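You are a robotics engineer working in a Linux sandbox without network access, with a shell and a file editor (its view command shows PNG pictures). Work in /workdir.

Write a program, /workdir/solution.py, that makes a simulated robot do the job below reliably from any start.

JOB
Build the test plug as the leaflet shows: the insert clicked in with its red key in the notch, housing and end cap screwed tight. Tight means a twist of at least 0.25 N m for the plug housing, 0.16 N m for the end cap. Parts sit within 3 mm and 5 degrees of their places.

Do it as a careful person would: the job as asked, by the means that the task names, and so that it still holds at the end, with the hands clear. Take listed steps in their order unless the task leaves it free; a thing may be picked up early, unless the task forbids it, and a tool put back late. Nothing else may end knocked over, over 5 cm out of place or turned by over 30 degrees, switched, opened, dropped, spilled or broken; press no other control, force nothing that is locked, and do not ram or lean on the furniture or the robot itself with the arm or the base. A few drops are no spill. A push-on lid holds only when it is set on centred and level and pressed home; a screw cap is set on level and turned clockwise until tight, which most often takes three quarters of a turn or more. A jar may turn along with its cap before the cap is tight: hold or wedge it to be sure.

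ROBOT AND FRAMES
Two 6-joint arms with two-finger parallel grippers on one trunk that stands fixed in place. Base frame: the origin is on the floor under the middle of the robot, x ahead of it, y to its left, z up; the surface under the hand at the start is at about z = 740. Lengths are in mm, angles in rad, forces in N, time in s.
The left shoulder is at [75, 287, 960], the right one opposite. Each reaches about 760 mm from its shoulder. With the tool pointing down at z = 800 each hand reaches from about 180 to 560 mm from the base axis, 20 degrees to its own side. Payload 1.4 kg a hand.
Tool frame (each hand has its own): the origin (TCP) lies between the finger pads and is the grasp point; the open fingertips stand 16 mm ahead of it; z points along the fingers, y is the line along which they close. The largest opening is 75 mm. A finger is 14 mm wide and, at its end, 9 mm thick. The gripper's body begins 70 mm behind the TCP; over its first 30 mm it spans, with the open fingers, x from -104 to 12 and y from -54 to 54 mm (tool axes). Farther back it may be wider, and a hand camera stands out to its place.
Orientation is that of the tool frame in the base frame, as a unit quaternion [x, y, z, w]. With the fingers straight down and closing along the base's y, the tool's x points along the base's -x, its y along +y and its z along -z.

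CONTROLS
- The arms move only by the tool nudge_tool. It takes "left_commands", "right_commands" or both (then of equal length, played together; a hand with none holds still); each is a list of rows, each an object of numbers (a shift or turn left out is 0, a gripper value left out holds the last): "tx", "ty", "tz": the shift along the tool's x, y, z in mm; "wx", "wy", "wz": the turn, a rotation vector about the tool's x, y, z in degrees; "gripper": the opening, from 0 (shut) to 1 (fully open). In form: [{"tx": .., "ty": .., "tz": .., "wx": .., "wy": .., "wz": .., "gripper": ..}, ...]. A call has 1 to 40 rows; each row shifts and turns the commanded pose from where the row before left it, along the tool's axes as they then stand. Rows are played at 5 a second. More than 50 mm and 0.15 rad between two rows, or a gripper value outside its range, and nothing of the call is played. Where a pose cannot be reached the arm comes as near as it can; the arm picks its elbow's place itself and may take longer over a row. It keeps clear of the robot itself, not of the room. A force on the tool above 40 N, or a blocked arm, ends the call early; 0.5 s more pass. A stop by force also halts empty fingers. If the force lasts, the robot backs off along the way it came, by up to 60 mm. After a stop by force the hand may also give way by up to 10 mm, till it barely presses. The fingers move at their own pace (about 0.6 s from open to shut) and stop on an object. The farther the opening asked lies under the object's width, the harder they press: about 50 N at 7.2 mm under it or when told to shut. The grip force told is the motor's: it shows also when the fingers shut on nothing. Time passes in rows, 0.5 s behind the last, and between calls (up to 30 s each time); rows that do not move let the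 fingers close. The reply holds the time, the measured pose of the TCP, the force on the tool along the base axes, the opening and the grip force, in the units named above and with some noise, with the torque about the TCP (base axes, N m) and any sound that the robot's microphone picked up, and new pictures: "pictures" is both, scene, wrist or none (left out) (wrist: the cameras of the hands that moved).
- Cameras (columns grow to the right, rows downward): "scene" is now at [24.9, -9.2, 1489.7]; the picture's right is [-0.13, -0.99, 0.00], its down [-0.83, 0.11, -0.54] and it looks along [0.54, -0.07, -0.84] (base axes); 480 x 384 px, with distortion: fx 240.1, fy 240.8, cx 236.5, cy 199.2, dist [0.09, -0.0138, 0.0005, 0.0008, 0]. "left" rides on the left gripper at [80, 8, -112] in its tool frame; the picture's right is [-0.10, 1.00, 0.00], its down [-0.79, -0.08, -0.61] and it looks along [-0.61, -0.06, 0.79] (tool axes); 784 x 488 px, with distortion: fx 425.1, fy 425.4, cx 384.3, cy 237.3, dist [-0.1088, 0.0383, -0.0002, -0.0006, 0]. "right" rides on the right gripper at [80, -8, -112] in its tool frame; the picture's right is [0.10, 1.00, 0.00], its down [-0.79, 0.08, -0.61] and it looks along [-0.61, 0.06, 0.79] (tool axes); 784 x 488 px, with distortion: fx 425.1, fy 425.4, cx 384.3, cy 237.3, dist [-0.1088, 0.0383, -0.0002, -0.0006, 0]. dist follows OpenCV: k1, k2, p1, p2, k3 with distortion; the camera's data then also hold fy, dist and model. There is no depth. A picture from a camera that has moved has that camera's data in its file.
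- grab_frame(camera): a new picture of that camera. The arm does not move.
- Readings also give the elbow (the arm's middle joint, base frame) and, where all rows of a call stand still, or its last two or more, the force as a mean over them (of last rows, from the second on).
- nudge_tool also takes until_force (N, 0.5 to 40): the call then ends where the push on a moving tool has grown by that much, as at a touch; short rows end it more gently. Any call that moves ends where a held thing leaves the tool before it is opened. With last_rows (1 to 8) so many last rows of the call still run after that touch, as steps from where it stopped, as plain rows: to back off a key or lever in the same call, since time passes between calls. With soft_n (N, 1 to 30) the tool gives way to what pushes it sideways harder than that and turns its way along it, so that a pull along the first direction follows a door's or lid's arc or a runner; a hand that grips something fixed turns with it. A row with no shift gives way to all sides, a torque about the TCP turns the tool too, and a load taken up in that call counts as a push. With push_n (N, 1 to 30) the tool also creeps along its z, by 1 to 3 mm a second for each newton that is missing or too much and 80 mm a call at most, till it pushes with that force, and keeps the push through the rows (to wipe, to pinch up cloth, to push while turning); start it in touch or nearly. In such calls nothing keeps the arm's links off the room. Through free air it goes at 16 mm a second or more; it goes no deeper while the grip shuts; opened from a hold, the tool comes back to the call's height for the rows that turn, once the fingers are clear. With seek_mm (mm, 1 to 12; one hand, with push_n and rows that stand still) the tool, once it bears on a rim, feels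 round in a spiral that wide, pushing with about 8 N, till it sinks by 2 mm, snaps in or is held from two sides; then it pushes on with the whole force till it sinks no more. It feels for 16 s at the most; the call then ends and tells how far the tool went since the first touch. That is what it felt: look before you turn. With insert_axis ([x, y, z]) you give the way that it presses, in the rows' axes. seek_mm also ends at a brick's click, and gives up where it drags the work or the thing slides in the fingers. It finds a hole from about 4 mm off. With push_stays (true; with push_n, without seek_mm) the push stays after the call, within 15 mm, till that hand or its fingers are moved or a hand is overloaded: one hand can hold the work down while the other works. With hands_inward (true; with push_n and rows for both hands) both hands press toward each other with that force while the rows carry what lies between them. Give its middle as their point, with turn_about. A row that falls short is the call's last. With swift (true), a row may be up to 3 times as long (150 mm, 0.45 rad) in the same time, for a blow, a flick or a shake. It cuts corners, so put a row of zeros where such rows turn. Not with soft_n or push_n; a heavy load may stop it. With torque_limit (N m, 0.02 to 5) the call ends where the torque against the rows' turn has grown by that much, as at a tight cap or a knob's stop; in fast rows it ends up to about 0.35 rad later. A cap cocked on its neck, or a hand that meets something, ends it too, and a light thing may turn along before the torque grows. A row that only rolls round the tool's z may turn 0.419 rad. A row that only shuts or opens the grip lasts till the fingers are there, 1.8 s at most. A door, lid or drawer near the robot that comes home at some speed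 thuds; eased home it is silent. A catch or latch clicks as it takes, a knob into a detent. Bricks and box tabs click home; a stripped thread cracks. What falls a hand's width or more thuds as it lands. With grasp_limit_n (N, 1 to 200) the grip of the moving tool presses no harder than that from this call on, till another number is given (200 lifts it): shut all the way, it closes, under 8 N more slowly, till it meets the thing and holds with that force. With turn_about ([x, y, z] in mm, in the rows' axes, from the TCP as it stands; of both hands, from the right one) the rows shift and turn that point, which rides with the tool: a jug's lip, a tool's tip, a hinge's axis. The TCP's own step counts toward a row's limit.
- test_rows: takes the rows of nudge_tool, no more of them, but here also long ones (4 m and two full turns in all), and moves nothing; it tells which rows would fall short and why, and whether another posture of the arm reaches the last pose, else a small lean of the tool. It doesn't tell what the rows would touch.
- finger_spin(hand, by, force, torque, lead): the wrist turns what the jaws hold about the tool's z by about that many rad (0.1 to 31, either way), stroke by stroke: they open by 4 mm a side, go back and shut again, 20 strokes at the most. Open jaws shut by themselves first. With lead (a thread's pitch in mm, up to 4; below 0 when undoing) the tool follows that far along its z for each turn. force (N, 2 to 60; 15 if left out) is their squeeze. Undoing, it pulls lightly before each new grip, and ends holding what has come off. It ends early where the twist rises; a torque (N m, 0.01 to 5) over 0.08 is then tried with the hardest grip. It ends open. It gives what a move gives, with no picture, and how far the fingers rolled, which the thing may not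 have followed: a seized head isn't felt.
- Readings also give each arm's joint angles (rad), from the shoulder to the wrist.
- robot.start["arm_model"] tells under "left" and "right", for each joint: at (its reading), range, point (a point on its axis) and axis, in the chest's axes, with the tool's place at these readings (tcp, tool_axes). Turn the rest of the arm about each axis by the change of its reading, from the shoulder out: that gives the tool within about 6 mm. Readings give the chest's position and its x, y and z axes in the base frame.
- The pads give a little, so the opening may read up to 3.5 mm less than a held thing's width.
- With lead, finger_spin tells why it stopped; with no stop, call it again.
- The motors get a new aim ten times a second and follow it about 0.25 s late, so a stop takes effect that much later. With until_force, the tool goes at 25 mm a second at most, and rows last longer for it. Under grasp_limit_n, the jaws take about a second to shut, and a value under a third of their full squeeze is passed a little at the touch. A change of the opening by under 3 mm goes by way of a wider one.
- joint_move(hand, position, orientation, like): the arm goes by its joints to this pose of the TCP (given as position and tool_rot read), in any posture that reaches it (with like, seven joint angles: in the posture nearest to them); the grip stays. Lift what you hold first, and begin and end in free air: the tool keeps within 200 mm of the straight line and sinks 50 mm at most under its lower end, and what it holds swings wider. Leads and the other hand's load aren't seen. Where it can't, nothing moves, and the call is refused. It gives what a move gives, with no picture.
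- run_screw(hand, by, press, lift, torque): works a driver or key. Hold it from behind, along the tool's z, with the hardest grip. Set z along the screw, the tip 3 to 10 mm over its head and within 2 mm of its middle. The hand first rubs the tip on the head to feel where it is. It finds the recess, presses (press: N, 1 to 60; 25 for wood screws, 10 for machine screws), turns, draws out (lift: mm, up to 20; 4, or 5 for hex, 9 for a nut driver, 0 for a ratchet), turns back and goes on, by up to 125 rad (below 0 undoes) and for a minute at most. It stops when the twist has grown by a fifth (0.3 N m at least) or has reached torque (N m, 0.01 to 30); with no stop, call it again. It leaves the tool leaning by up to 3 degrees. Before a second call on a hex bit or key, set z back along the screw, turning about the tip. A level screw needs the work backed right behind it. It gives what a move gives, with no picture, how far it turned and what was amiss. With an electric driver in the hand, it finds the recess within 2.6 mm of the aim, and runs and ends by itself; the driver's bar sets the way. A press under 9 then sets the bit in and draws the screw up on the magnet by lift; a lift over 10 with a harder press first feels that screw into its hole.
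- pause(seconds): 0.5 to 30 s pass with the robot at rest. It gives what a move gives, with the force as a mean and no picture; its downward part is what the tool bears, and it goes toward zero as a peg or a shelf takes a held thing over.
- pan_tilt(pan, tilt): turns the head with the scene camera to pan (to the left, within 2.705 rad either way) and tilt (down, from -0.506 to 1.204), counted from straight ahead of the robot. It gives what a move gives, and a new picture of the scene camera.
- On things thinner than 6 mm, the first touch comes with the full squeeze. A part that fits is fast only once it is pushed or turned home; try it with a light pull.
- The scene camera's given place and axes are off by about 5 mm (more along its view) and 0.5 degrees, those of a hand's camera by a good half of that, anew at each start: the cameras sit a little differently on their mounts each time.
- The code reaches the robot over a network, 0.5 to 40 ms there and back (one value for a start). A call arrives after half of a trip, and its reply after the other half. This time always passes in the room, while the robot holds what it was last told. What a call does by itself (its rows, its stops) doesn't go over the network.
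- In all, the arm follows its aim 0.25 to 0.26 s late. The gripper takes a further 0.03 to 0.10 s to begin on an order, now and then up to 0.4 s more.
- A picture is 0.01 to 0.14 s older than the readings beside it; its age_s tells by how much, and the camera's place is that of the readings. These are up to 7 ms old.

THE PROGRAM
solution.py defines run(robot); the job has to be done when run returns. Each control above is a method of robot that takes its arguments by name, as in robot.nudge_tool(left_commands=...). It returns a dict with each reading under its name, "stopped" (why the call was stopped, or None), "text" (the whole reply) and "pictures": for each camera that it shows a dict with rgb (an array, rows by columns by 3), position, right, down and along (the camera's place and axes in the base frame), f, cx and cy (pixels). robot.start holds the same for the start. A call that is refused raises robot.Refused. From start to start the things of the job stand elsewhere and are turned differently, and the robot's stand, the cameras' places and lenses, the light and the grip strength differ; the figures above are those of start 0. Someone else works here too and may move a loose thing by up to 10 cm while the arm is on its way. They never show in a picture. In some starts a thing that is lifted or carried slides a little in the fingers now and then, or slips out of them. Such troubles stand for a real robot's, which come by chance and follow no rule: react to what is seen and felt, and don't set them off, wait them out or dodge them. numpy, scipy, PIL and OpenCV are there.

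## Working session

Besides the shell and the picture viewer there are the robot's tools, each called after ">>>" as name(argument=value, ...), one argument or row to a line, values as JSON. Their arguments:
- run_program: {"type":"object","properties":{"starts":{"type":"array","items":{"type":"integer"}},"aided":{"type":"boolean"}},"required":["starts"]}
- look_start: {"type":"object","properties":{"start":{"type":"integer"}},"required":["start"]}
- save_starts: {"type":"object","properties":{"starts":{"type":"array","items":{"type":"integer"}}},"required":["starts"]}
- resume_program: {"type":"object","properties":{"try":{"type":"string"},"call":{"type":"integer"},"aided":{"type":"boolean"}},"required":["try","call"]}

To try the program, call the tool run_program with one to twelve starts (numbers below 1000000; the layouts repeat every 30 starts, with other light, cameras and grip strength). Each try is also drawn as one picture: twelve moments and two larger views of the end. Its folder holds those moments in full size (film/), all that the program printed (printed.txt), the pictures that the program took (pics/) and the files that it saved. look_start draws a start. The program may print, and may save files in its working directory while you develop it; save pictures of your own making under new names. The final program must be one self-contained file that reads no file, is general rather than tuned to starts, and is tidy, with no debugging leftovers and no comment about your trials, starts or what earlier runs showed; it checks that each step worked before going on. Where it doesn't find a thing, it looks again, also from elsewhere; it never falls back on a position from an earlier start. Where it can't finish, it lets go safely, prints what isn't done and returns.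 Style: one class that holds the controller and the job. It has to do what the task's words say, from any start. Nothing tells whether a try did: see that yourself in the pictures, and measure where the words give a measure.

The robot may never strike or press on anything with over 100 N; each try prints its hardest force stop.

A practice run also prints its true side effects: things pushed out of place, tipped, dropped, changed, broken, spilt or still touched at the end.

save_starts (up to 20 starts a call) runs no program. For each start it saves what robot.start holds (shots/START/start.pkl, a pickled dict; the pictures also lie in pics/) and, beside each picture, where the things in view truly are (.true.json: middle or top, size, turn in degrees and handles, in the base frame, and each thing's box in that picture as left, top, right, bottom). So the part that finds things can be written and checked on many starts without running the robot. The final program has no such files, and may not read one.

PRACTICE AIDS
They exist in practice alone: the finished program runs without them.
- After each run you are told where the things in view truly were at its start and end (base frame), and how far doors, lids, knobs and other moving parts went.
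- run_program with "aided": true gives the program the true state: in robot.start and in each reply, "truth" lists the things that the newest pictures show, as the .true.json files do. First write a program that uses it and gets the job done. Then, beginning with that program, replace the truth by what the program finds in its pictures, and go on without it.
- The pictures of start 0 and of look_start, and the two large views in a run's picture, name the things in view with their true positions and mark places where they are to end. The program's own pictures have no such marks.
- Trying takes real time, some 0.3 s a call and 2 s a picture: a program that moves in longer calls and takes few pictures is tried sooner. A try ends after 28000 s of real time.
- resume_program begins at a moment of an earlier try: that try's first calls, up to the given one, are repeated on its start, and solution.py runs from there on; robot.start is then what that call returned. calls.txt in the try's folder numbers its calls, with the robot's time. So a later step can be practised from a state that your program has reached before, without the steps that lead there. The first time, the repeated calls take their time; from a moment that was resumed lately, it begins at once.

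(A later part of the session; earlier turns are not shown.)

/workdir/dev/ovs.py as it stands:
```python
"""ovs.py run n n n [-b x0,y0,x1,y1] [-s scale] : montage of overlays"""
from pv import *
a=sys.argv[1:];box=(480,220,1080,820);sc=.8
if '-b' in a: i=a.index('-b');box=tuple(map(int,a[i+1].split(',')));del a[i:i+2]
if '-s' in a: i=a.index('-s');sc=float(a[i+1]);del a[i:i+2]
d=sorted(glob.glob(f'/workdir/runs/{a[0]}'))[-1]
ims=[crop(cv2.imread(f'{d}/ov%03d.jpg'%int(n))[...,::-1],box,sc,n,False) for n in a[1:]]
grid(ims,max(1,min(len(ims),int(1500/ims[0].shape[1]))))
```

```bash
cd /workdir && cat dev/scene.py dev/dbg.py dev/pv.py dev/shape.py
```

```text
from arm import *

TABLE = 740.0
BOARD, RAILS = (36.0, 160.0, 6.0), 15.0
SIZES = {"ring": (21.2, 4.2), "insert": (13, 49), "sleeve": (12.6, 21), "housing": (21, 61.4), "cap": (17, 19.4)}
SHEET_LEAN, SHEET_WIDTH, SHEET_HEIGHT = np.radians(27), 420.0, 297.0


def share(values, none, full):
    return np.clip((values - none) / (full - none), 0, 1)


def colour_maps(view):
    red, green, blue = np.moveaxis(view.rgb, -1, 0)
    level = np.maximum(view.rgb.max(axis=-1), 40)
    return SimpleNamespace(grey=view.rgb.mean(axis=-1), blue=(blue - red) / level, orange=(red - blue) / level,
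                           green=(green - np.maximum(red, blue)) / level, red=(red - green) / level,
                           tint=np.ptp(view.rgb, axis=-1) / level)


def mean_at(view, image, poses, points):
    """For each pose, the mean of an image over points that move with the pose."""
    return np.concatenate([sample(image, project(view, apply(inverse(view.pose) @ some, points))).mean(axis=1)
                           for some in np.array_split(poses, 1 + len(poses) // 8000)])


def poses_round(middle, spans, steps):
    """Poses on a grid of shifts along x and y and turns about z."""
    grid = grid_of(*(np.arange(-span, span + step / 2, step) for span, step in zip(spans, steps)))
    return middle @ frame(grid * (1, 1, 0), grid * UP)


def best_pose(rate, middle, spans, steps):
    """The pose near middle that is rated highest, and its rating."""
    for _ in range(3):
        poses = poses_round(middle, spans, steps)
        ratings = rate(poses)
        middle, spans, steps = poses[ratings.argmax()], np.multiply(steps, 4 / 3), np.divide(steps, 3)
    return middle, ratings.max()


def rectangle(x, y, z, count=5):
    """Points on the four sides of a rectangle, side by side."""
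    along = np.linspace(-0.85, 0.85, count)
    return [grid_of([side * x], y * along, [z]) for side in (-1, 1)] + [grid_of(x * along, [side * y], [z]) for side in (-1, 1)]


def find_board(view):
    """The peg board, a dark strip on the light bench. Its x points to the robot's side."""
    maps, (x, y, z) = colour_maps(view), BOARD
    dark, light = share(maps.grey, 165, 115) * share(maps.tint, 0.45, 0.3), share(maps.grey, 115, 165)

    def rate(poses):
        inside = mean_at(view, dark, poses, np.vstack(rectangle(x - 5, y - 5, z)))
        likely = inside >= np.sort(inside)[-min(len(poses), 8000)]
        sides = [mean_at(view, light, poses[likely], side) for side in rectangle(x + 6, y + 6, z - 2, 9)]
        inside[likely] += np.mean(sides, axis=0)
        return inside / 2

    pose, rating = best_pose(rate, frame((480, 0, TABLE)), (300, 450, np.pi / 2), (10, 10, 0.1))
    return pose @ frame(rotvec=UP * np.pi * (pose[:2, 0] @ pose[:2, 3] > 0)), rating


def find_fixture(view, middle, spans, steps):
    """The fixture, a blue plate with a light block and a label."""
    maps = colour_maps(view)
    blue = share(maps.blue, 0.1, 0.4)
    plate = np.vstack(rectangle(46, 61, PLATE)[2:] + [grid_of((-45, 45), (-55, -42, 42, 55), [PLATE]),
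                                                     grid_of((-20, 0, 20), (-50, 50), [PLATE])])
    plain = np.vstack(rectangle(56, 71, 2) + rectangle(24, 30, BLOCK, 3) + [grid_of([40], np.linspace(-22, 22, 9), [9.5])])
    bore = grid_of((-5, 5), (-5, 5), [RIM])

    def rate(poses):
        rating = mean_at(view, blue, poses, plate)
        likely = rating >= np.sort(rating)[-min(len(poses), 8000)]
        rating[likely] += (1.5 * mean_at(view, 1 - blue, poses[likely], plain)
                           + 0.5 * mean_at(view, share(maps.grey, 160, 40) * (1 - blue), poses[likely], bore))
        return rating / 3

    return best_pose(rate, middle, spans, steps)


def on_sheet(places):
    """Points on the leaflet's printed face. Its frame lies at the middle of the lower edge, with x to the front."""
    return apply(frame(rotvec=(0, -SHEET_LEAN, 0)), np.pad(places, ((0, 0), (1, 0))))


def find_leaflet(view, board):
    """The leaflet, which leans behind the board, from the colours of its print."""
    maps = colour_maps(view)
    marks = [(share(maps.orange, 0.25, 0.7), [(151, 69), (51, 114), (-13, 132), (-49, 102)]),
             (share(maps.blue, 0.05, 0.4), [(114, 90), (114, 50), (188, 90), (188, 50), (151, 98), (15, 50), (65, 39), (85, 53),
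                                            (-180, 197), (-130, 188), (-110, 203), (53, 228), (89, 264)]),
             (share(maps.grey, 150, 70), [(y, 293) for y in range(-185, -40, 12)] + [(y, 136) for y in range(108, 200, 12)])]
    marks = [(cv2.GaussianBlur(image, (0, 0), 1.2), on_sheet(places)) for image, places in marks]
    return best_pose(lambda poses: np.mean([mean_at(view, image, poses, points) for image, points in marks], axis=0),
                     board @ frame((-170, 0, 0)), (140, 240, 0.6), (8, 8, 0.06))


def find_brink(view, board, fixture):
    """The bench's front edge, as a frame on it whose x points off the bench."""
    grey = colour_maps(view).grey
    step = cv2.morphologyEx(cv2.GaussianBlur(grey, (0, 0), 0.7), cv2.MORPH_GRADIENT, np.ones((3, 3), np.uint8))
    sharp, line = step / (step + 12), grid_of([0], np.linspace(-450, 450, 90), [0])
    front = board @ frame((apply(inverse(board), fixture[:3, 3])[0] + 200, 0, 0))
    return best_pose(lambda poses: mean_at(view, sharp, poses, line) - mean_at(view, sharp, poses, line - (18, 0, 0)),
                     front, (130, 0, 0.3), (3, 1, 0.012))


def drum(radius, low, high, count=12):
    return np.vstack([circle_edge(radius, z, ANY, count=count)[:, :3] for z in (low, high)])


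def middle_of(name, pose):
    return apply(pose, SIZES[name][1] / 2 * UP)


def hull_of(name, pose):
    radius, height = SIZES[name]
    return apply(pose, drum(radius, 0, height, 24))


def oddness(view, board, size):
    """How far each pixel differs from the bare bench and the bare board; size is in pixels to the mm."""
    grey = colour_maps(view).grey
    corners = project(view, apply(inverse(view.pose) @ board, np.vstack(rectangle(*BOARD, 20) + [
        grid_of((-BOARD[0], BOARD[0]), (-BOARD[1], BOARD[1]), (0, BOARD[2]))])))
    cover = np.zeros(grey.shape, np.uint8)
    cv2.fillConvexPoly(cover, cv2.convexHull(np.round(corners * 16).astype(np.int32)), 1, shift=4)
    bare = np.float32((cv2.dilate(cover | view.hidden, np.ones((5, 5), np.uint8)) == 0) & (grey > 110))
    filled = (cv2.GaussianBlur(grey * bare, (0, 0), 60 * size) + 0.2) / (cv2.GaussianBlur(bare, (0, 0), 60 * size) + 1e-3)
    bench = cv2.medianBlur(np.uint8(np.clip(np.where(cover | view.hidden, filled, grey), 0, 255)), 2 * int(60 * size) + 1)
    expected = np.float32(np.where(cover, np.median(grey[cover > 0]) if cover.any() else 0, bench))
    slack = np.ones((2 * int(1 + 2 * size) + 1,) * 2, np.uint8)
    odd = np.maximum(np.maximum(grey - cv2.dilate(expected, slack), cv2.erode(expected, slack) - grey) - 6, 0)
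    return odd / (odd + 25)


def find_spots(view, bench, names, shunned, known):
    """The likeliest place of each named part, and its rating.

    Places where a part was sought in vain are shunned; the one where it was last known to be is favoured.
    """
    size = view.focal[0] * -view.pose[2, 2] / (view.pose[2, 3] - TABLE)
    maps = colour_maps(view)
    plain = share(maps.tint, 0.5, 0.3)
    grey = oddness(view, bench.board, size) * plain
    disc = cv2.getStructuringElement(cv2.MORPH_ELLIPSE, (2 * int(10 * size + 0.5) + 1,) * 2)
    holes = share(cv2.morphologyEx(maps.grey, cv2.MORPH_BLACKHAT, disc), 10, 110) * grey
    images = {"ring": share(maps.green, 0.03, 0.25), "cap": share(maps.orange, 0.3, 0.7) * share(maps.red, 0.1, 0.35),
              "insert": share(maps.blue, 0.3, 0.7), "housing": grey, "sleeve": grey}
    poses = poses_round(bench.board, (320, 440, 0), (3, 3, 1))
    poses = poses[apply(inverse(bench.brink), poses[:, :3, 3])[:, 0] < -15]
    local = apply(inverse(bench.board), poses[:, :3, 3])
    poses[:, 2, 3] += BOARD[2] * (np.abs(local[:, :2]) < BOARD[:2]).all(axis=1)
    weight = share(np.linalg.norm(local, axis=1), 480, 300)
    free, spots = np.float32(view.hidden == 0), {}
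    for name in (name for name in images if name in names):
        radius, height = SIZES[name]
        points = np.vstack([drum(0.7 * radius, 0.25 * height, 0.6 * height, 8), drum(0.3 * radius, 0.45 * height, 0.9 * height, 4)])
        rating = mean_at(view, images[name] * free, poses, drum(radius - 2, 4, 11) if name == "ring" else points)
        if images[name] is grey:
            around = mean_at(view, grey * free, poses, drum(radius + 6, 0.4 * height, 0.6 * height))
            rating *= 0.3 + 0.7 * mean_at(view, holes * free, poses, drum(3.5, height - 2, height, 3))
            rating *= 0.3 + around if name == "housing" else 1.2 - around
        for place in shunned.get(name, ()):
            rating[np.linalg.norm(poses[:, :2, 3] - place[:2], axis=1) < 25] = 0
        if name in known and images[name] is grey:
            rating[np.linalg.norm(poses[:, :2, 3] - middle_of(name, known[name])[:2], axis=1) < 25] *= 2.5
        best = np.argmax(weight * rating)
        spots[name] = poses[best], rating[best]
        outline = project(view, apply(inverse(view.pose) @ poses[best], drum(radius + 5, 0, height + 5)))
        free = np.minimum(free, cv2.fillConvexPoly(np.ones_like(free), cv2.convexHull(np.int32(outline.round())), 0.3))
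    return spots


def hide_scenery(view, fixture, leaflet, height):
    to_camera = inverse(view.pose)
    hide(view, apply(to_camera @ fixture, grid_of((-50, 50), (-65, 65), (-FOOT, PLATE))), 1)
    hide(view, apply(to_camera @ fixture, grid_of((-30, 30), (-36, 36), (PLATE, BLOCK))), 1)
    hide(view, apply(to_camera @ fixture, drum(22, BLOCK, height)), 1)
    hide(view, apply(to_camera @ leaflet, on_sheet([(y, z) for y in (-218, 0, 218) for z in (-8, 150, 310)])), 1)
"""development wrapper: logs calls, keeps pictures"""
import sys,pickle,time,os,traceback;sys.path.insert(0,'/workdir/dev')
import numpy as np
np.set_printoptions(precision=1,suppress=True,linewidth=170)
LOG=None
def log(*a):
    global LOG
    if LOG is None: LOG=open('out.txt','a')
    print(*a,file=LOG,flush=True)
NAMES={'sealing ring':'ring','spacer sleeve':'sleeve','contact insert':'insert','plug housing':'housing','end cap':'cap'}
class Spy:
    def __init__(s,robot,n=0): s.r=robot;s.start=robot.start;s.Refused=robot.Refused;s.n=n;s.truth={};s.pic=None
    def __getattr__(s,name):
        f=getattr(s.r,name)
        def call(**kw):
            r=f(**kw);s.n+=1
            if name=='grab_frame': s.pic=r['pictures'][kw['camera']];s.truth={NAMES.get(t['name'],t['name']):t for t in r.get('truth',[])}
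            else:
                x=[l for l in r['text'].split('\n') if not l.startswith(('t:','left_','right_','chest','head','left joints','right joints','stops so far'))]
                if x: log('   !',s.n,x)
            return r
        return call
import sys,glob,pickle,cv2,numpy as np
def pics(run): return pickle.load(open(sorted(glob.glob(f'/workdir/runs/{run}*'))[-1]+'/pics.pkl','rb'))
def grid(ims,cols,out='a'):
    h=max(i.shape[0] for i in ims);w=max(i.shape[1] for i in ims)
    W=np.zeros((h*((len(ims)+cols-1)//cols),w*min(cols,len(ims)),3),np.uint8)
    for i,im in enumerate(ims): W[h*(i//cols):h*(i//cols)+im.shape[0],w*(i%cols):w*(i%cols)+im.shape[1]]=im
    cv2.imwrite(f'/workdir/view/{out}.png',W[...,::-1])
def crop(im,box,s,label=None,rot=True):
    x0,y0,x1,y1=box
    c=cv2.resize(im[y0:y1,x0:x1],None,fx=s,fy=s,interpolation=cv2.INTER_CUBIC)
    if rot:c=c[::-1,::-1].copy()
    if label is not None: cv2.putText(c,str(label),(3,14),0,.5,(255,255,0),1)
    return c
import sys;sys.path.insert(0,'/workdir/dev')
from vis import *
import json,pickle
np.set_printoptions(precision=2,suppress=True,linewidth=150)
def loadview(f):
    p=json.load(open(f[:-4]+'.json'));p['rgb']=cv2.imread(f)[...,::-1].copy();return make_view(p)
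def darkmask(v):
    d=(v.rgb.max(2)<70).astype(np.uint8); d=cv2.morphologyEx(d,cv2.MORPH_OPEN,np.ones((3,3),np.uint8))
    n,l=cv2.connectedComponents(d); keep=set(np.unique(l[380:,150:650]))-{0}
    v.hidden=cv2.dilate(np.isin(l,list(keep)).astype(np.uint8),np.ones((5,5),np.uint8)); v.hidden[:165]=0; v.hidden[350:]=1
def draw(v,pose,rows,im=None,s=1,col=(255,0,255)):
    if im is None: im=cv2.resize(np.clip(v.rgb,0,255).astype(np.uint8),None,fx=s,fy=s,interpolation=cv2.INTER_CUBIC)
    px,_=on_picture(v,pose,rows)
    for p in px: cv2.circle(im,tuple(int(round(((a+.5)*s-.5)*16)) for a in p),12,col,-1,cv2.LINE_AA,4)
    return im
def fit_shape(items,outline,par,free,reaches=(8,6,4,3,2,2,1.5,1.5),psig={},extra=None):
    """items: list of dict(view,pose,prior(pose),sigma(6),**); outline(par,eye,item)->(rows, keep mask)"""
    par=dict(par);par0=dict(par);n=len(free)
    for reach in reaches:
        N=n+6*len(items);H=np.zeros((N,N));g=np.zeros(N);allr=[]
        for i,it in enumerate(items):
            v,M=it['view'],it['pose'];eye=inverse(M)[:3,3]
            rows,keep=outline(par,eye,it);rows=rows[keep]
            px,nr=on_picture(v,M,rows);off,st,ok=find_edges(v,px,nr,rows[:,9:12],reach)
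            J=np.zeros((len(px),n+6))
            for k,name in enumerate(free):
                r2=outline({**par,name:par[name]+1e-3},eye,it)[0]
                if len(r2)==len(keep): J[:,k]=np.sum((project(v,apply(M,r2[keep,:3]))-px)*nr,1)/1e-3
            for k in range(6):
                d=np.zeros(6);d[k]=1e-4
                J[:,n+k]=np.sum((project(v,apply(M@frame(d[:3],d[3:]),rows[:,:3]))-px)*nr,1)/1e-4
            w=rows[:,12]*ok*st/(st+5)/(1+(off/(0.4*reach))**2)**2/max(0.5,0.3*reach)**2
            idx=np.r_[np.arange(n),n+6*it.get('tie',i)+np.arange(6)]
            H[np.ix_(idx,idx)]+=J.T@(J*w[:,None]);g[idx]+=J.T@(w*off)
            D=inverse(M)@it['prior'];e=np.r_[D[:3,3],turn_of(D)];s=1/np.array(it['sigma'],float)**2
            own=n+6*i+np.arange(6);H[own,own]+=s;g[own]+=s*e
            good=ok&(st>2)&(abs(off)<1);it['score']=good.sum()/max(1,ok.sum());it['rms']=np.sqrt(np.mean(off[good]**2)) if good.any() else 9;it['rows']=rows;it['off']=off
        for k,name in enumerate(free):
            s=1/psig.get(name,2.)**2;H[k,k]+=s;g[k]+=s*(par0[name]-par[name])
        d=np.linalg.solve(H,g)
        for k,name in enumerate(free): par[name]+=d[k]
        for i,it in enumerate(items):
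            e=d[n+6*it.get('tie',i):][:6];it['pose']=it['pose']@frame(e[:3],e[3:])
    sd=np.sqrt(np.diag(np.linalg.inv(H)))
    print({k:'%.2f±%.2f'%(par[k],sd[i]) for i,k in enumerate(free)})
    return par
def sight(rows,eye,solid):
    steps=np.cumsum(np.linspace(0.8,3.5,36))[:,None,None]
    return ~solid(rows[:,:3]+steps*unit(eye-rows[:,:3])).any(axis=0)

def toolpose(last,h):
    T=frame(last[h+'_position']);T[:3,:3]=Rotation.from_quat(last[h+'_tool_rot']).as_matrix();return T
```

```bash
cd /workdir && cut -c1-150 runs/036_start1/out.txt | head -150; ls runs/036_start1 | head -20; ls runs/036_start1/pics | head -5;  ls runs/036_start1/pics | wc -l
```

```text
== ring call 3 t 8 setbacks 0
12 examine housing l h 0.85/1.00 [503.2 -43.7 746.9] [-11.   11.4] s 0.51/1.00 [518.9 -36.1 745.8] [18.6  5.1]  f0.85/0.98 f0.83/0.98 f0.87/0.92
14 examine sleeve l h 0.38/0.94 [ 281.8 -246.4  761. ] [-28.9  49.5] s 0.80/1.00 [ 247.  -209.3  741.8] [-0.   0.3] 
23 examine ring r r 0.65/1.00 [ 415.4 -178.5  752.8] [-0.5  1.2]  f0.83/0.92 f0.78/0.95 f0.85/0.90
23 plan ring 0.0 right az 120 tilt 0 
25 pick ring r r 0.60/1.00 [ 416.6 -174.7  753.4] [ 0.2 -0.6] 
27 pick ring r r 0.64/1.00 [ 416.  -174.5  754.1] [-0.2  0.2] 
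29 pick ring r r 0.62/1.00 [ 415.5 -175.8  753.4] [-0.1 -0.3] 
33    at [-2.7 -3.9 97.3] [ 2.8 -2.1]   h0.76/0.84 f0.89/0.61 G [ 0.7 -0.2 11.5]
35    at [ 2.8  1.6 76.1] [ 0.8 -1.9]   h0.69/0.84 f0.91/0.56 G [ 1.  -0.1 11.2]
37    at [ 1.6  0.1 76.3] [-0.1 -1. ]   h0.76/0.84 f0.91/0.56 G [ 1.2 -0.2 10.8]
39    at [ 0.1  0.7 77.6] [-0.1 -0.9]   h0.75/0.84 f0.91/0.56 G [ 1.2 -0.2 10.6]
41    at [-0.4 -2.5 75.1] [-0.4 -0.3]   h0.77/0.84 f0.90/0.56 G [ 1.2 -0.2 10.6]
43    at [-0.2  0.8 81. ] [-1.  -1.2]   h0.77/0.84 f0.91/0.56 G [ 1.4 -0.3 10.3]
45    at [-0.7 -0.9 81.9] [-0.4  0.1]   h0.77/0.84 f0.91/0.56 G [ 1.5 -0.2 10.2]
47    at [-0.9 -0.4 80.4] [-0.5  0.2]   h0.78/0.84 f0.91/0.56 G [ 1.5 -0.3 10.1]
49    at [-0.   0.4 79. ] [-0.1  0.1]   h0.77/0.84 f0.90/0.56 G [ 1.6 -0.3 10. ]
51    at [-0.  -2.  75.8] [-0.2  0.4]   h0.79/0.84 f0.91/0.56 G [ 1.5 -0.2 10.2]
53    at [ 0.7  2.4 78.9] [-0.6 -0.9]   h0.70/0.84 f0.91/0.57 G [ 1.6 -0.3 10.1]
55    at [-0.9 -1.7 80.8] [0.  0.5]   h0.78/0.84 f0.91/0.55 G [ 1.6 -0.2 10.1]
57    at [ 0.   0.2 78.6] [0.  0.5]   h0.77/0.84 f0.91/0.56 G [ 1.7 -0.3 10. ]
59    at [-0.3 -2.4 76.1] [-0.1  1. ]   h0.79/0.84 f0.91/0.56 G [ 1.6 -0.2 10.1]
61    at [ 0.2  0.4 81.3] [-0.1 -0.1]   h0.80/0.84 f0.91/0.56 G [ 1.6 -0.2 10.1]
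63    at [ 0.4  0.2 81.5] [-0.2 -0. ]   h0.78/0.84 f0.91/0.56 G [ 1.7 -0.3 10. ]
65    at [ 0.1 -0.6 81.4] [-0.1  0.2]   h0.77/0.84 f0.91/0.56 G [ 1.6 -0.2 10.2]
67    at [-0.  -2.7 81.1] [-0.5  0.8]   h0.77/0.84 f0.90/0.56 G [ 1.7 -0.3  9.9]
69    at [-0.6 -0.9 77.7] [-0.  0.]   h0.77/0.84 f0.91/0.56 G [ 1.7 -0.3 10. ]
71    at [ 0.4 -0.1 77. ] [0.6 0. ]   h0.77/0.84 f0.91/0.56 G [ 1.7 -0.3 10. ]
73    at [ 0.5  0.2 68.1] [ 0.  -0.2]   h0.54/0.84 f0.90/0.59 G [ 1.2 -0.1 10.7]
77 inspect r r 0.50/1.00 [314.4 -35.9 801.6] [0.1 0.2]  f0.90/0.69
77    at [ 0.3  0.1 58.8] [ 0.1 -0.2]   G 
== insert call 77 t 117 setbacks 0
81 examine insert r i 0.75/1.00 [398.  104.1 740.3] [-0.4  0. ] 
81 plan insert 0.0 left az 135 tilt 0 
84 pick insert l i 0.53/1.00 [397.5 107.  731.3] [0.6 0.2] 
86 pick insert l i 0.50/1.00 [400.  109.5 728.4] [ 0.6 -0.1] 
88 pick insert l i 0.50/1.00 [401.7 110.4 727.7] [-0.6 -0.2] 
92    at [-1.3 -2.9 90.6] [0.5 1.1] spin 18.5  h0.49/0.77 f0.89/0.63 G [ 1.4  0.6 47. ]
94    at [ 3.1 -3.7 73.6] [-1.6  0.8] spin 0.3  h0.50/0.77 f0.90/0.63 G [ 1.5  0.7 47. ]
96    at [ 0.3 -2.3 75.9] [-0.3  2.4] spin -3.1  h0.52/0.75 f0.89/0.65 G [ 2.   1.  46.9]
98    at [ 1.6  4.4 75.7] [0.  0.3] spin -1.1  h0.49/0.74 f0.87/0.70 G [ 1.5  0.7 47.2]
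100    at [-0.8  3.1 77.2] [ 0.3 -0.2] spin -0.2  h0.48/0.75 f0.87/0.69 G [ 1.5  0.7 47.3]
102    at [-1.   0.1 77. ] [ 0.3 -0.3] spin 0.2  h0.51/0.76 f0.89/0.66 G [ 1.4  0.7 47.4]
104    at [-0.3 -0.  77. ] [ 0.3 -0.3] spin -0.3  h0.50/0.76 f0.89/0.64 G [ 1.4  0.7 47.4]
106    at [-0.7 -0.1 59.6] [ 0.5 -0.4] spin 0.2  h0.50/0.75 f0.90/0.62 G [ 1.4  0.7 47.7]
108    at [-0.8 -0.4 60. ] [ 0.5 -0.3] spin 0.7  h0.50/0.76 f0.90/0.62 G [ 1.5  0.7 47.4]
111    at [-0.8 -1.3 59.9] [1.  0.2] spin 3.7  h0.52/0.76 f0.89/0.62 G [ 1.6  0.8 47.4]
114    at [-0.4 -1.4 60.2] [ 0.2 -0.1] spin -3.0  h0.48/0.75 f0.89/0.64 G [ 1.5  0.7 47.2]
117    at [-1.7 -4.5 60.6] [1.3 1.1] spin 7.1  h0.47/0.75 f0.89/0.63 G [ 2.1  1.  46.6]
120    at [-0.4 -3.5 60. ] [0.2 0.6] spin -7.1  h0.49/0.75 f0.89/0.64 G [ 1.9  0.9 47.1]
123    at [-2.3 -6.5 59.7] [1.5 1. ] spin 11.9  h0.51/0.76 f0.88/0.63 G [ 1.3  0.7 47.4]
126    at [-0.7 -4.3 59.5] [ 0.5 -0.1] spin -10.7  h0.48/0.76 f0.88/0.65 G [ 1.4  0.7 47.5]
129    at [-2.8 -7.8 59.7] [1.9 0.9] spin 15.8  h0.49/0.75 f0.89/0.62 G [ 1.1  0.6 47.5]
132    at [-0.6 -3.7 59.3] [ 0.6 -0.5] spin -14.5  h0.49/0.76 f0.88/0.65 G [ 1.3  0.7 47.6]
135    at [-4.5 -8.2 59.5] [2.2 1.1] spin 19.4  h0.50/0.75 f0.88/0.63 G [ 1.1  0.7 47.9]
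135 ERROR the insert's key did not find the notch
== insert call 143 t 202 setbacks 1
147 examine insert l i 0.71/1.00 [ 240.5 -114.6  741.3] [0.1 0.3]  h0.51/0.76
147 plan insert 0.6 left az 135 tilt 0 
149 pick insert l i 0.60/1.00 [ 240.4 -114.8  739.3] [ 0.1 -1.9] 
151 pick insert l i 0.56/1.00 [ 240.7 -117.   737.5] [-0.4 -1.7] 
153 pick insert l i 0.72/1.00 [ 240.6 -114.8  742.5] [0.3 0.4] 
160    at [ 1.1  1.1 90.9] [0.2 0.2] spin 0.1  h0.68/0.69 f0.87/0.64 G [ 1.2  0.  41.7]
162    at [ 0.1  1.  80.6] [ 0.7 -0.4] spin -0.4  h0.66/0.69 f0.87/0.63 G [ 1.2  0.  41.6]
164    at [-1.6  1.4 79.5] [ 0.4 -0.3] spin -0.1  h0.68/0.69 f0.88/0.63 G [ 1.3  0.  41.6]
166    at [ 0.7 -0.1 76.5] [ 0.2 -0.5] spin -0.1  h0.66/0.69 f0.88/0.59 G [ 1.2  0.  41.6]
168    at [-5.6  3.6 50.4] [ 3.4 -1.6] spin 9.0  h0.42/0.72 h0.58/0.73 f0.88/0.60 G [-5.3  1.2 47.7]
170    at [-5.5  3.6 44. ] [ 3.1 -1.4] spin 9.4  h0.48/0.73 f0.88/0.58 G [-5.2  1.2 48.1]
   ! 171 ['heard: snap']
175 inspect l i 0.52/1.00 [315.5 -41.7 788. ] [-1.   3.3]  f0.90/0.60
175    at [-4.5  3.8 45.2] [ 3.  -1.6]   G 
== sleeve call 175 t 246 setbacks 0
179 examine sleeve l h 0.44/1.00 [ 248.8 -200.7  746.6] [-15.2 -15.8] s 0.82/1.00 [ 239.4 -211.4  743. ] [0.1 0.1] 
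179 plan sleeve 0.0 right az 75 tilt 0 
182 pick sleeve r s 0.73/1.00 [ 238.4 -207.7  741.1] [ 0.2 -0. ] 
184 pick sleeve r s 0.62/1.00 [ 238.  -207.4  741. ] [-0.1  0.1] 
186 pick sleeve r s 0.56/1.00 [ 237.4 -207.1  740.7] [-0.1 -0.2] 
190    at [ -1.6  -3.9 118.8] [0.2 0.9]   h0.33/0.63 h0.37/0.70 f0.84/0.71 G [ 0.3 -0.1 22.8]
192    at [ -0.    0.5 104.9] [ 0.1 -0. ]   h0.32/0.69 h0.32/0.64 f0.88/0.64 G [ 0.3 -0.1 22.8]
194    at [ 0.7 -0.4 97.6] [ 0.5 -0.5]   h0.53/0.65 f0.89/0.60 G [ 0.1 -0.1 22.2]
196    at [ 1.4  0.2 94.6] [ 0.  -0.5]   h0.57/0.66 f0.89/0.58 G [-0.  -0.1 22.4]
198    at [ 1.5  0.7 94.2] [ 0.1 -0.5]   h0.60/0.66 f0.91/0.56 G [-0.  -0.1 22.4]
200    at [ 0.5  0.4 94.5] [-0.1  0. ]   h0.59/0.66 f0.89/0.59 G [-0.  -0.1 22.4]
202    at [ 0.3  0.4 94.6] [-0.2 -0. ]   h0.59/0.66 f0.89/0.59 G [ 0.  -0.1 22.3]
204    at [ 0.3  0.5 95.3] [-0.2  0. ]   h0.57/0.66 f0.89/0.59 G [ 0.  -0.  22.3]
207    at [-0.5 -2.9 94.3] [0.5 0.8]   h0.55/0.64 f0.88/0.60 G [ 0.1 -0.1 22.1]
209    at [ -0.2  -0.1 101.5] [0.9 0.2]   h0.49/0.64 f0.88/0.63 G [ 0.1 -0.1 22. ]
211    at [ -0.2  -0.1 101.8] [0.4 0.2]   h0.50/0.64 f0.88/0.63 G [ 0.1 -0.1 22. ]
213    at [ -0.3  -0.9 100.6] [0.3 0.5]   h0.51/0.64 f0.87/0.63 G [ 0.1 -0.1 22. ]
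215    at [-0.   0.5 96.6] [-0.9 -0.2]   h0.55/0.65 f0.88/0.60 G [ 0.  -0.1 22.3]
217    at [-0.3  0.1 88.1] [-0.9  0.1]   h0.61/0.66 f0.91/0.56 G [-0.1 -0.1 22.4]
221 inspect r s 0.73/1.00 [315.1 -35.8 831. ] [-0.  0.]  f0.91/0.56
221    at [-0.1  0.  88.2] [ 0. -0.]   G 
== housing call 221 t 309 setbacks 0
225 examine housing r h 0.48/1.00 [471.3 -55.6 726.3] [-2.7  3.6] 
229 examine housing r h 0.49/0.95 [481.6 -62.6 744.4] [ 0.1 18.4] 
233 examine housing r h 0.75/0.94 [497.2 -53.  744.9] [-10.6  12.8] 
233 plan housing 0.4 right az 180 tilt 0 
235 pick housing r h 0.73/1.00 [494.1 -53.4 745. ] [-10.4  11.9] 
237 pick housing r h 0.72/1.00 [495.4 -55.8 744.5] [-10.4  12.1] 
239 pick housing r h 0.67/1.00 [494.4 -55.1 743.9] [-10.1  12. ] 
247    at [  0.8  -1.2 129.6] [ 0.5 -0. ]   h0.72/0.82 f0.84/0.46 G [ 1.6  0.3 32.5]
249    at [  2.2  -0.9 117.7] [-0.1  0.7]   h0.71/0.82 f0.91/0.39 G [ 1.6  0.3 32.6]
251    at [  0.5  -0.8 117.5] [-0.2  0.7]   h0.69/0.82 f0.91/0.40 G [ 1.7  0.3 32.5]
253    at [-0.4 -1.8 79.1] [-0.3 -0. ]   h0.72/0.83 f0.92/0.38 G [ 1.8  0.2 32.5]
255    at [-0.2  0.6 76.8] [-0.2 -0.3]   h0.72/0.83 f0.92/0.38 G [ 1.7  0.2 32.5]
257    at [ 0.2  0.3 70.2] [-0.1 -0. ]   h0.73/0.82 f0.92/0.38 G [ 1.6  0.3 32.5]
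261 inspect r h 0.77/1.00 [314.8 -35.8 812.9] [ 0.  -0.1]  f0.92/0.36
261    at [ 0.2  0.2 70.1] [-0.1  0.1]   G 
== screw call 261 t 379
261 stroke right (np.int64(1), np.int64(1), np.int64(0)) 15
267 turned 209.32 209.32 [-0.21, 0.15, 0.12]
272 turned 209.61 418.93 [-0.17, 0.28, 0.11]
277 turned 209.84 628.77 [-0.16, -0.01, 0.06]
283 turned 209.39 838.16 [0.3, -0.29, 0.1]
288 turned 209.48 1047.65 [-0.16, 0.11, 0.07]
293 turned 209.59 1257.24 [-0.08, -0.1, 0.11]
   ! 298 ['stopped in row 27 (right hand): the torque grew by the amount asked; the commanded pose is now the measured one']
299 torque 189.29 [0.04, 0.02, 0.21]
300 torque 191.1 [0.04, 0.03, 0.33]
301 torque 192.92 [0.24, -0.33, 0.32]
302 torque 194.62 [0.16, -0.09, 0.58]
303 turned 194.26 1451.5 [0.24, -0.25, -0.12]
306 inspect r h 0.82/1.00 [315.  -35.6 806.8] [0.  0.1]  f0.74/0.95 f0.88/0.48
306    at [ 0.2 -0.1 64. ] [ 0.1 -0.1]   G 
== cap call 306 t 501 setbacks 0
310 examine cap r c 0.79/1.00 [ 326.3 -303.4  741.5] [  5.2 -14.7] 
310 plan cap 1.2 right az 135 tilt 0 
312 pick cap r c 0.78/1.00 [ 326.4 -304.   743.5] [  5.3 -15.5] 
314 pick cap r c 0.75/1.00 [ 325.9 -302.   742.8] [  5.3 -15.6] 
316 pick cap r c 0.70/1.00 [ 324.4 -301.5  742.2] [  5.3 -14.9] 
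321    at [  1.5  -1.7 145.3] [0.4 1.4]   h0.76/0.57 f0.85/0.57 G [-0.8  0.1 22. ]
323    at [  1.4  -0.5 132.4] [0.5 0.1]   h0.74/0.57 f0.88/0.52 G [-0.9  0.1 22.2]
325    at [ -0.2  -0.  130.4] [ 0.2 -0.1]   h0.75/0.57 f0.88/0.52 G [-0.8  0.1 22.1]
327    at [ -0.4  -0.3 116.7] [0.3 0.5]   h0.76/0.57 f0.90/0.47 G [-0.7  0.1 21.9]
331 inspect r c 0.76/1.00 [315.2 -35.7 860.1] [-0.6 -0.2]  f0.91/0.44
331    at [ -0.   -0.2 117.3] [0.3 0.5]   G 
== screw call 331 t 536
331 stroke right (np.int64(1), np.int64(1), np.int64(0)) 15
336 turned 210.06 210.06 [-0.47, 0.34, 0.14]
341 turned 209.44 419.5 [-0.01, -0.11, 0.1]
346 turned 209.89 629.4 [-0.27, 0.08, 0.06]
351 turned 209.82 839.22 [-0.24, 0.05, 0.05]
356 turned 209.34 1048.56 [-0.02, 0.06, 0.14]
   ! 361 ['stopped in row 6 (right hand): the torque grew by the amount asked; the commanded pose is now the measured one']
362 torque 33.04 [0.0, -0.03, 0.23]
363 torque 34.98 [0.02, 0.05, 0.26]
364 torque 37.88 [-0.06, 0.05, 0.25]
365 torque 39.21 [-0.1, 0.1, 0.4]
366 torque 41.12 [-0.23, 0.3, 0.49]
calls.txt
film
film.png
out.txt
ov006.jpg
ov008.jpg
ov010.jpg
ov012.jpg
ov014.jpg
ov017.jpg
ov019.jpg
ov021.jpg
ov023.jpg
ov025.jpg
ov027.jpg
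ov029.jpg
ov033.jpg
ov035.jpg
ov037.jpg
ov039.jpg
000_left.json
000_left.png
000_right.json
000_right.png
000_scene.json
250
```

```bash
cd /workdir && grep -v "^ *[0-9]* *at " runs/036_start3/out.txt | cut -c1-140 | head -90; ls runs/036_start1/pics | sed -n 1,20p | tr '\n' ' '; head -20 runs/036_start1/calls.txt | cut -c1-150
```

```text
== ring call 3 t 8 setbacks 0
12 examine housing l h 0.45/0.93 [290.2 -71.8 761.7] [39.7 41.3] s 0.82/1.00 [291.3 -71.9 741.6] [0.5 0.6]  f0.83/0.92 f0.86/1.00 f0.88/0.94
16 examine housing l h 0.58/1.00 [519.5  10.3 745.3] [-8.4 11.2] s 0.51/1.00 [509.3  -7.4 743.5] [ -4.2 -19.3] 
20 examine housing l h 0.56/1.00 [535.5  16.6 740.6] [-13.5   1.6] s 0.48/1.00 [508.7  36.2 754.3] [  4.8 -56.8] 
24 examine housing l h 0.52/0.98 [492.4  -2.3 746.7] [ -1.8 -16. ] s 0.44/0.96 [499.9 -14.1 745.2] [13.   7.1] 
28 examine housing l h 0.54/1.00 [520.   22.3 744.6] [-12.7 -14.5] s 0.48/1.00 [498.7  -4.6 742.6] [ -1.7 -21.3] 
37 examine ring r r 0.74/1.00 [ 471.5 -122.2  754.6] [-0.4  0.2]  f0.85/0.99 f0.81/0.99 f0.87/0.93
37 plan ring 0.0 right az 330 tilt 0 
39 pick ring r r 0.71/1.00 [ 471.3 -121.7  754.6] [-0.2  0.1] 
41 pick ring r r 0.66/1.00 [ 471.5 -121.2  754.7] [-0.3  0.1] 
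43 pick ring r r 0.66/1.00 [ 471.4 -120.3  754.7] [-0.1  0.2] 
85 inspect r r 0.53/1.00 [360.3  -2.3 802.7] [0.6 0.1]  f0.89/0.62
== insert call 85 t 161 setbacks 0
89 examine housing r h 0.43/1.00 [ 459.8 -100.9  754.2] [ 16.  -12.7] s 0.39/1.00 [469.9 -79.3 747.5] [ 16.  -12.5] 
93 examine housing r h 0.57/1.00 [258.7 -49.8 748.2] [-16.7  16.7] s 0.61/1.00 [288.9 -74.9 743.2] [2.1 4.9] 
97 examine insert r i 0.71/1.00 [505.9 -51.3 746.3] [-0.2  0.5] 
97 plan insert 1.4 right az 255 tilt 0 
99 pick insert r i 0.79/1.00 [505.2 -51.1 746.6] [0.1 0.3] 
101 pick insert r i 0.77/1.00 [505.3 -50.  746.1] [0.  0.4] 
103 pick insert r i 0.71/1.00 [505.2 -50.5 745.5] [0.1 0.4] 
   ! 126 ['heard: snap']
130 inspect r i 0.61/1.00 [361.   -2.2 792.8] [-0.4 -0.1]  f0.84/0.68
== sleeve call 130 t 239 setbacks 0
134 examine sleeve r h 0.40/1.00 [269.1 -68.4 733.9] [ 0.1 -1.3] s 0.75/1.00 [290.  -69.2 739.8] [0.2 0.5] 
134 plan sleeve 0.0 left az 255 tilt 0 
137 pick sleeve l s 0.86/1.00 [292.9 -71.  743.2] [0.1 0.8] 
139 pick sleeve l s 0.80/1.00 [291.1 -71.8 743.3] [0.5 1. ] 
141 pick sleeve l s 0.78/1.00 [291.1 -71.9 743.6] [0.2 1.1] 
351 ERROR the sleeve would not go on
== sleeve call 359 t 458 setbacks 1
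363 examine housing l h 0.39/0.95 [411.  182.  761.7] [ 18.6 -54.1] s 0.84/1.00 [451.6 146.3 738.9] [1.1 0.3]  h0.72/0.62
367 examine housing l h 0.52/1.00 [380.  118.4 746.1] [ 16.2 -14. ] s 0.73/0.76 [438.9 154.  745.7] [ 2.8 -3.9] 
371 examine housing l h 0.46/0.88 [498.9  26.8 745.5] [-10.7  -9.4] s 0.41/1.00 [431.   22.  737.6] [-0.5 -2.7] 
375 examine sleeve l h 0.41/1.00 [458.9 169.5 730.8] [-0.2 -2.7] s 0.86/1.00 [451.2 147.2 738.7] [0.8 0.1] 
375 plan sleeve 0.1 left az 255 tilt 0 
377 pick sleeve l s 0.81/1.00 [450.7 145.9 739.8] [0.1 0.1] 
379 pick sleeve l s 0.73/1.00 [450.7 146.6 740. ] [-0.2  0.1] 
381 pick sleeve l s 0.73/1.00 [450.7 146.1 740.1] [0.  0.4] 
624 ERROR the sleeve would not go on
== sleeve call 632 t 732 setbacks 2
636 examine housing l h 0.62/1.00 [442.7  48.3 745.8] [ 16.1 -14.3] s 0.86/1.00 [460.2  60.4 738.9] [ 0.1 -0.4]  h0.38/0.59 h0.37/0.63
640 examine housing l h 0.46/1.00 [446.7  19.1 743.6] [  2.9 -18. ] s 0.41/1.00 [425.   22.4 736.6] [ 0.2 -4.5] 
644 examine sleeve l h 0.60/1.00 [528.4   0.9 747.1] [ 16.5 -15.7] s 0.49/1.00 [553.2  -6.9 741.4] [ -4.8 -12.9] 
648 examine sleeve l h 0.39/1.00 [482.8  46.3 747.7] [ 8.4 -9.5] s 0.75/1.00 [460.3  62.9 740.6] [0.3 0.3] 
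648 plan sleeve 0.1 left az 270 tilt 0 
650 pick sleeve l s 0.85/1.00 [460.5  60.6 740.7] [-0.   0.3] 
652 pick sleeve l s 0.82/1.00 [460.8  61.2 741. ] [0.1 0.6] 
654 pick sleeve l s 0.80/1.00 [459.4  59.8 739.6] [0.3 0.6] 
659 ERROR the fingers missed the sleeve
== sleeve call 661 t 801 setbacks 3
665 examine housing l h 0.54/1.00 [503.8  46.3 762.2] [ 1.6 57.2] s 0.77/1.00 [460.7  61.3 738.6] [-0.2  0. ] 
669 examine housing l h 0.62/1.00 [492.4  75.7 745.6] [ 18.7 -16.6] s 0.79/1.00 [459.3  61.1 737.2] [-0.  -1.2] 
673 examine housing l h 0.57/0.88 [444.8  97.9 746.7] [-13.8 -13.7] s 0.79/1.00 [460.   61.3 737.6] [-0.3 -1. ] 
677 examine housing l h 0.60/1.00 [521.4  42.4 748.2] [ 14.  -12.5] s 0.44/1.00 [481.8  12.5 744.3] [18.4 -6.8] 
681 examine sleeve l h 0.44/0.96 [484.2  79.2 802.6] [-0.1  1.2] s 0.84/1.00 [460.8  61.6 739.3] [-0.1  0.9] 
681 plan sleeve 0.5 left az 330 tilt 0 
683 pick sleeve l s 0.81/1.00 [461.2  61.9 740.3] [-0.3 -0.1] 
685 pick sleeve l s 0.75/1.00 [460.5  62.5 740.6] [-0.3  0.1] 
687 pick sleeve l s 0.80/1.00 [460.8  62.9 739.7] [-0.3  0.2] 
692 ERROR the fingers missed the sleeve
== sleeve call 694 t 881 setbacks 4
698 examine housing l h 0.41/1.00 [467.   96.3 744.2] [ -1.5 -16.2] s 0.38/1.00 [485.7  96.2 744.3] [16.9  0.4] 
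702 examine housing l h 0.57/1.00 [423.1  56.3 748.4] [ 14.9 -13.1] s 0.77/1.00 [461.6  60.5 739.2] [ 1.3 -0.9] 
706 examine sleeve l h 0.43/1.00 [453.6  85.4 741.6] [-11.1 -10.6] s 0.72/1.00 [461.8  61.5 740.5] [-0.1  0.2] 
706 plan sleeve 0.4 left az 45 tilt 0 
708 pick sleeve l s 0.78/1.00 [461.5  60.3 740. ] [ 0.1 -0.2] 
710 pick sleeve l s 0.70/1.00 [461.1  59.5 740.2] [-0.3 -0.1] 
712 pick sleeve l s 0.54/1.00 [460.4  58.6 740.3] [-0.3 -0.2] 
938 ERROR the sleeve would not go on
== sleeve call 946 t 1114 setbacks 5
950 examine housing l h 0.58/1.00 [506.7 122.4 746.6] [ 16.6 -15.2] s 0.82/1.00 [524.7 147.6 737.6] [ 0.1 -0.8]  h0.55/0.62
954 examine sleeve l h 0.37/1.00 [511.9 179.9 745.1] [16. -1.] s 0.85/1.00 [526.5 150.5 739.8] [0.  0.1] 
954 plan sleeve 1.0 left az 315 tilt 5 
956 pick sleeve l s 0.79/1.00 [526.  150.2 740.3] [-0.  -0.1] 
958 pick sleeve l s 0.71/1.00 [525.3 147.6 738.9] [-0.1 -0.3] 
960 pick sleeve l s 0.59/1.00 [525.  147.  739.7] [-0.2  0.2] 
   ! 993 ['stopped in row 6 (left hand): the force on the tool passed its limit at 40 N (the readings are from after the stop); the commande
993 ERROR the left arm was stopped: stopped in row 6 (left hand): the force on the tool passed its limit at 40 N (the readings are from afte
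   ! 998 ['stopped in row 3 (left hand): the arm was blocked (hand on something outside); the commanded pose is now the measured one']
Traceback (most recent call last):
  File "/workdir/dev/ctl.py", line 756, in build
    self.install(name)
    ~~~~~~~~~~~~^^^^^^
  File "/workdir/dev/full.py", line 29, in install
    super().install(name)
    ~~~~~~~~~~~~~~~^^^^^^
  File "/workdir/dev/ctl.py", line 727, in install
    pressed = self.set_on(hand)
  File "/workdir/dev/ctl.py", line 607, in set_on
    self.lift(hand, part.rest - beyond - pose[2, 3], 4)
000_left.json 000_left.png 000_right.json 000_right.png 000_scene.json 000_scene.png 004_scene.json 004_scene.png 005_scene.json 005_scene.png 008_left.json 008_left.png 011_left.json 011_left.png 013_left.json 013_left.png 016_left.json 016_left.png 019_left.json 019_left.png 1 5.5 s nudge_tool
2 8.2 s nudge_tool
3 8.2 s grab_frame
4 10.9 s grab_frame
5 17.8 s nudge_tool
6 17.8 s grab_frame
7 23.8 s nudge_tool
8 23.8 s grab_frame
9 27.7 s nudge_tool
10 27.7 s grab_frame
11 31.9 s nudge_tool
12 32.0 s grab_frame
13 39.8 s nudge_tool
14 39.8 s grab_frame
15 49.1 s nudge_tool
16 53.1 s nudge_tool
17 53.1 s grab_frame
18 57.3 s nudge_tool
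19 57.3 s grab_frame
20 61.5 s nudge_tool
```

```bash
cd /workdir && awk '$1>=125 && $1<=260' runs/036_start3/out.txt | cut -c1-130 | head -70
```

```text
125    at [ 0.   0.  50.6] [0.2 0. ] spin -0.2  h0.38/0.70 h0.29/0.90 f0.80/0.59 G [-0.1 -0.2 42.5]
130 inspect r i 0.61/1.00 [361.   -2.2 792.8] [-0.4 -0.1]  f0.84/0.68
130    at [-0.6 -0.2 49.9] [0.3 0.4]   G 
134 examine sleeve r h 0.40/1.00 [269.1 -68.4 733.9] [ 0.1 -1.3] s 0.75/1.00 [290.  -69.2 739.8] [0.2 0.5] 
134 plan sleeve 0.0 left az 255 tilt 0 
137 pick sleeve l s 0.86/1.00 [292.9 -71.  743.2] [0.1 0.8] 
139 pick sleeve l s 0.80/1.00 [291.1 -71.8 743.3] [0.5 1. ] 
141 pick sleeve l s 0.78/1.00 [291.1 -71.9 743.6] [0.2 1.1] 
145    at [  0.6   4.5 119.6] [-1.9 -0.8]   h0.52/0.62 f0.82/0.72 G [ 1.1  0.1 19. ]
147    at [  0.4   0.8 105.8] [-0.5 -0.7]   h0.49/0.62 f0.83/0.69 G [ 1.4  0.2 18.7]
149    at [-1.6 -0.3 98.6] [ 0.3 -0.5]   h0.51/0.62 f0.84/0.66 G [ 1.3  0.3 18.8]
151    at [-1.1 -0.3 98.3] [0.6 1.6]   h0.51/0.60 f0.85/0.64 G [ 1.5  0.3 18.2]
153    at [-1.   0.2 99.5] [2.5 3. ]   h0.59/0.59 f0.86/0.64 G [ 1.9  0.2 17. ]
155    at [-1.1 -0.2 99.4] [1.7 1. ]   h0.63/0.58 f0.84/0.66 G [ 1.9  0.2 16.8]
157    at [-1.2 -0.2 99.3] [0.5 0.9]   h0.62/0.59 f0.83/0.65 G [ 2.   0.1 16.7]
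159    at [-1.3 -0.3 99.4] [0.3 0.6]   h0.62/0.59 f0.83/0.65 G [ 2.   0.2 16.5]
162    at [-1.6 -0.4 99.2] [ 0.6 -1.5]   h0.64/0.57 f0.84/0.61 G [ 2.   0.2 16.5]
164    at [  2.8   0.7 100.8] [ 0.  -1.3]   h0.63/0.57 f0.86/0.63 G [ 2.   0.2 16.6]
166    at [  0.5  -1.4 101. ] [-0.7  0.4]   h0.57/0.59 f0.84/0.67 G [ 1.9  0.2 16.7]
168    at [  0.3  -1.2 101.3] [-0.5  0.3]   h0.57/0.59 f0.84/0.67 G [ 2.   0.2 16.7]
170    at [  0.1  -0.7 101.8] [-0.5  0.2]   h0.59/0.59 f0.84/0.67 G [ 2.   0.2 16.7]
172    at [ 0.8 -0.5 99.1] [-0.1  0.4]   h0.63/0.59 f0.85/0.65 G [ 2.   0.2 16.6]
174    at [ 0.8 -0.4 99.2] [-0.1  0.5]   h0.63/0.59 f0.85/0.65 G [ 2.   0.2 16.5]
176    at [-0.8  1.3 98.5] [ 0.1 -0.1]   h0.63/0.58 f0.85/0.63 G [ 2.1  0.2 16.5]
178    at [-0.3  1.7 96.1] [ 0.3 -0.5]   h0.64/0.57 f0.87/0.61 G [ 2.1  0.1 16.5]
180    at [-0.3  1.6 95.3] [-0.  -0.6]   h0.66/0.57 f0.87/0.59 G [ 2.   0.1 16.6]
182    at [-0.3  1.7 94.8] [-0.3 -0.6]   h0.69/0.58 f0.88/0.59 G [ 2.   0.1 16.7]
185    at [-0.2  1.6 94.1] [-0.2 -0.4]   h0.68/0.58 f0.88/0.59 G [ 2.   0.1 16.6]
187    at [-0.1  1.8 98. ] [-0.3 -0.1]   h0.64/0.58 f0.87/0.62 G [ 2.   0.2 16.6]
189    at [ 0.6  0.4 98.9] [0.9 0.5]   h0.64/0.57 f0.86/0.64 G [ 2.1  0.2 16.3]
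191    at [ -0.6   0.1 100.6] [0.3 0.4]   h0.62/0.58 f0.83/0.65 G [ 2.   0.2 16.5]
193    at [-0.6 -0.9 99.4] [0.2 0.7]   h0.63/0.58 f0.83/0.66 G [ 2.   0.2 16.4]
195    at [-0.6 -0.9 99.4] [0.4 0.2]   h0.63/0.58 f0.83/0.66 G [ 2.   0.2 16.4]
197    at [-0.6 -0.9 99.3] [0.2 0.2]   h0.62/0.58 f0.83/0.66 G [ 2.   0.2 16.4]
199    at [-0.6 -0.9 99.4] [ 0.5 -0.1]   h0.64/0.57 f0.84/0.66 G [ 2.   0.2 16.4]
202    at [-0.8 -0.8 99.1] [ 0.6 -0.7]   h0.61/0.57 f0.83/0.66 G [ 2.   0.2 16.5]
204    at [ -0.    0.1 102.2] [-0.2 -0.8]   h0.59/0.59 f0.83/0.66 G [ 2.   0.2 16.7]
206    at [ -0.2  -0.3 101.7] [-0.4  0.4]   h0.58/0.59 f0.84/0.67 G [ 2.   0.2 16.6]
208    at [-0.1  1.7 96.6] [-0.6 -0.6]   h0.67/0.58 f0.87/0.61 G [ 2.   0.2 16.7]
210    at [-0.2  1.8 94.2] [-0.2 -0.7]   h0.68/0.58 f0.89/0.58 G [ 2.   0.1 16.6]
212    at [-0.1  1.8 94.2] [ 0.  -0.2]   h0.68/0.58 f0.89/0.59 G [ 2.   0.1 16.5]
214    at [-0.1  1.8 94.3] [-0.  -0.2]   h0.67/0.58 f0.89/0.58 G [ 2.   0.1 16.5]
216    at [-0.1  1.8 94.4] [-0.  -0.1]   h0.68/0.58 f0.88/0.59 G [ 2.   0.1 16.6]
218    at [-0.2  1.5 95.4] [-0.  -0.3]   h0.66/0.58 f0.86/0.60 G [ 2.   0.2 16.7]
221    at [-0.3  1.6 94.1] [ 0.5 -0.3]   h0.68/0.58 f0.88/0.59 G [ 2.   0.1 16.6]
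223    at [  2.7   1.  101.3] [0.7 0.2]   h0.64/0.57 f0.85/0.63 G [ 2.1  0.2 16.4]
225    at [  0.2  -0.6 102.5] [-0.   0.3]   h0.58/0.59 f0.84/0.67 G [ 2.   0.2 16.7]
227    at [  0.9  -1.3 100.1] [-0.5  0.9]   h0.62/0.59 f0.85/0.66 G [ 2.   0.3 16.5]
229    at [ 0.9 -1.2 99.3] [-0.5  0.7]   h0.60/0.59 f0.85/0.66 G [ 2.   0.3 16.5]
231    at [ 0.9 -1.3 99. ] [-0.  -0.2]   h0.59/0.59 f0.85/0.65 G [ 2.   0.3 16.6]
233    at [ 0.9 -1.2 99.1] [0.3 0.1]   h0.60/0.59 f0.85/0.65 G [ 2.   0.3 16.5]
235    at [ 0.9 -1.2 99. ] [ 0.5 -0.3]   h0.60/0.59 f0.85/0.65 G [ 1.9  0.2 16.7]
238    at [ 0.6 -0.8 99. ] [-0. -0.]   h0.61/0.59 f0.85/0.65 G [ 2.   0.2 16.5]
240    at [ -1.7   2.9 100.6] [-0.1 -0.4]   h0.61/0.58 f0.86/0.62 G [ 2.1  0.2 16.6]
242    at [-0.   1.9 97.2] [-0.1  0.2]   h0.64/0.58 f0.87/0.61 G [ 2.   0.2 16.5]
244    at [ 0.3  1.8 98.1] [-0.2  0.1]   h0.65/0.58 f0.86/0.61 G [ 2.   0.2 16.5]
246    at [ 1.7  0.9 99.9] [-0.3  0.2]   h0.64/0.58 f0.86/0.64 G [ 2.1  0.2 16.5]
248    at [ -0.4   0.6 103.6] [-0.1 -0.1]   h0.57/0.58 f0.83/0.67 G [ 1.9  0.2 16.8]
250    at [ 0.9  0.7 99.3] [-0.3  0.1]   h0.63/0.59 f0.86/0.64 G [ 2.   0.2 16.7]
252    at [ 0.3  0.6 98.4] [0.  0.2]   h0.63/0.59 f0.85/0.63 G [ 2.   0.2 16.6]
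254    at [-0.3  1.7 94.3] [ 0.  -0.3]   h0.68/0.58 f0.88/0.59 G [ 2.   0.1 16.5]
256    at [ 0.3  1.6 98.2] [ 0.4 -0.2]   h0.62/0.58 f0.87/0.62 G [ 2.   0.2 16.5]
258    at [ 0.6 -0.1 99. ] [-0.1  0.1]   h0.61/0.59 f0.86/0.65 G [ 2.   0.2 16.6]
260    at [-0.2  1.7 94.2] [-0.1 -0.8]   h0.68/0.58 f0.89/0.59 G [ 2.   0.2 16.6]
```

```bash
cd /workdir && rm -f view/a.png && python3 dev/ovs.py 036_start3 141 145 159 182 -b 620,330,980,690 -s 1.0 && echo ok
```

```text
ok
```

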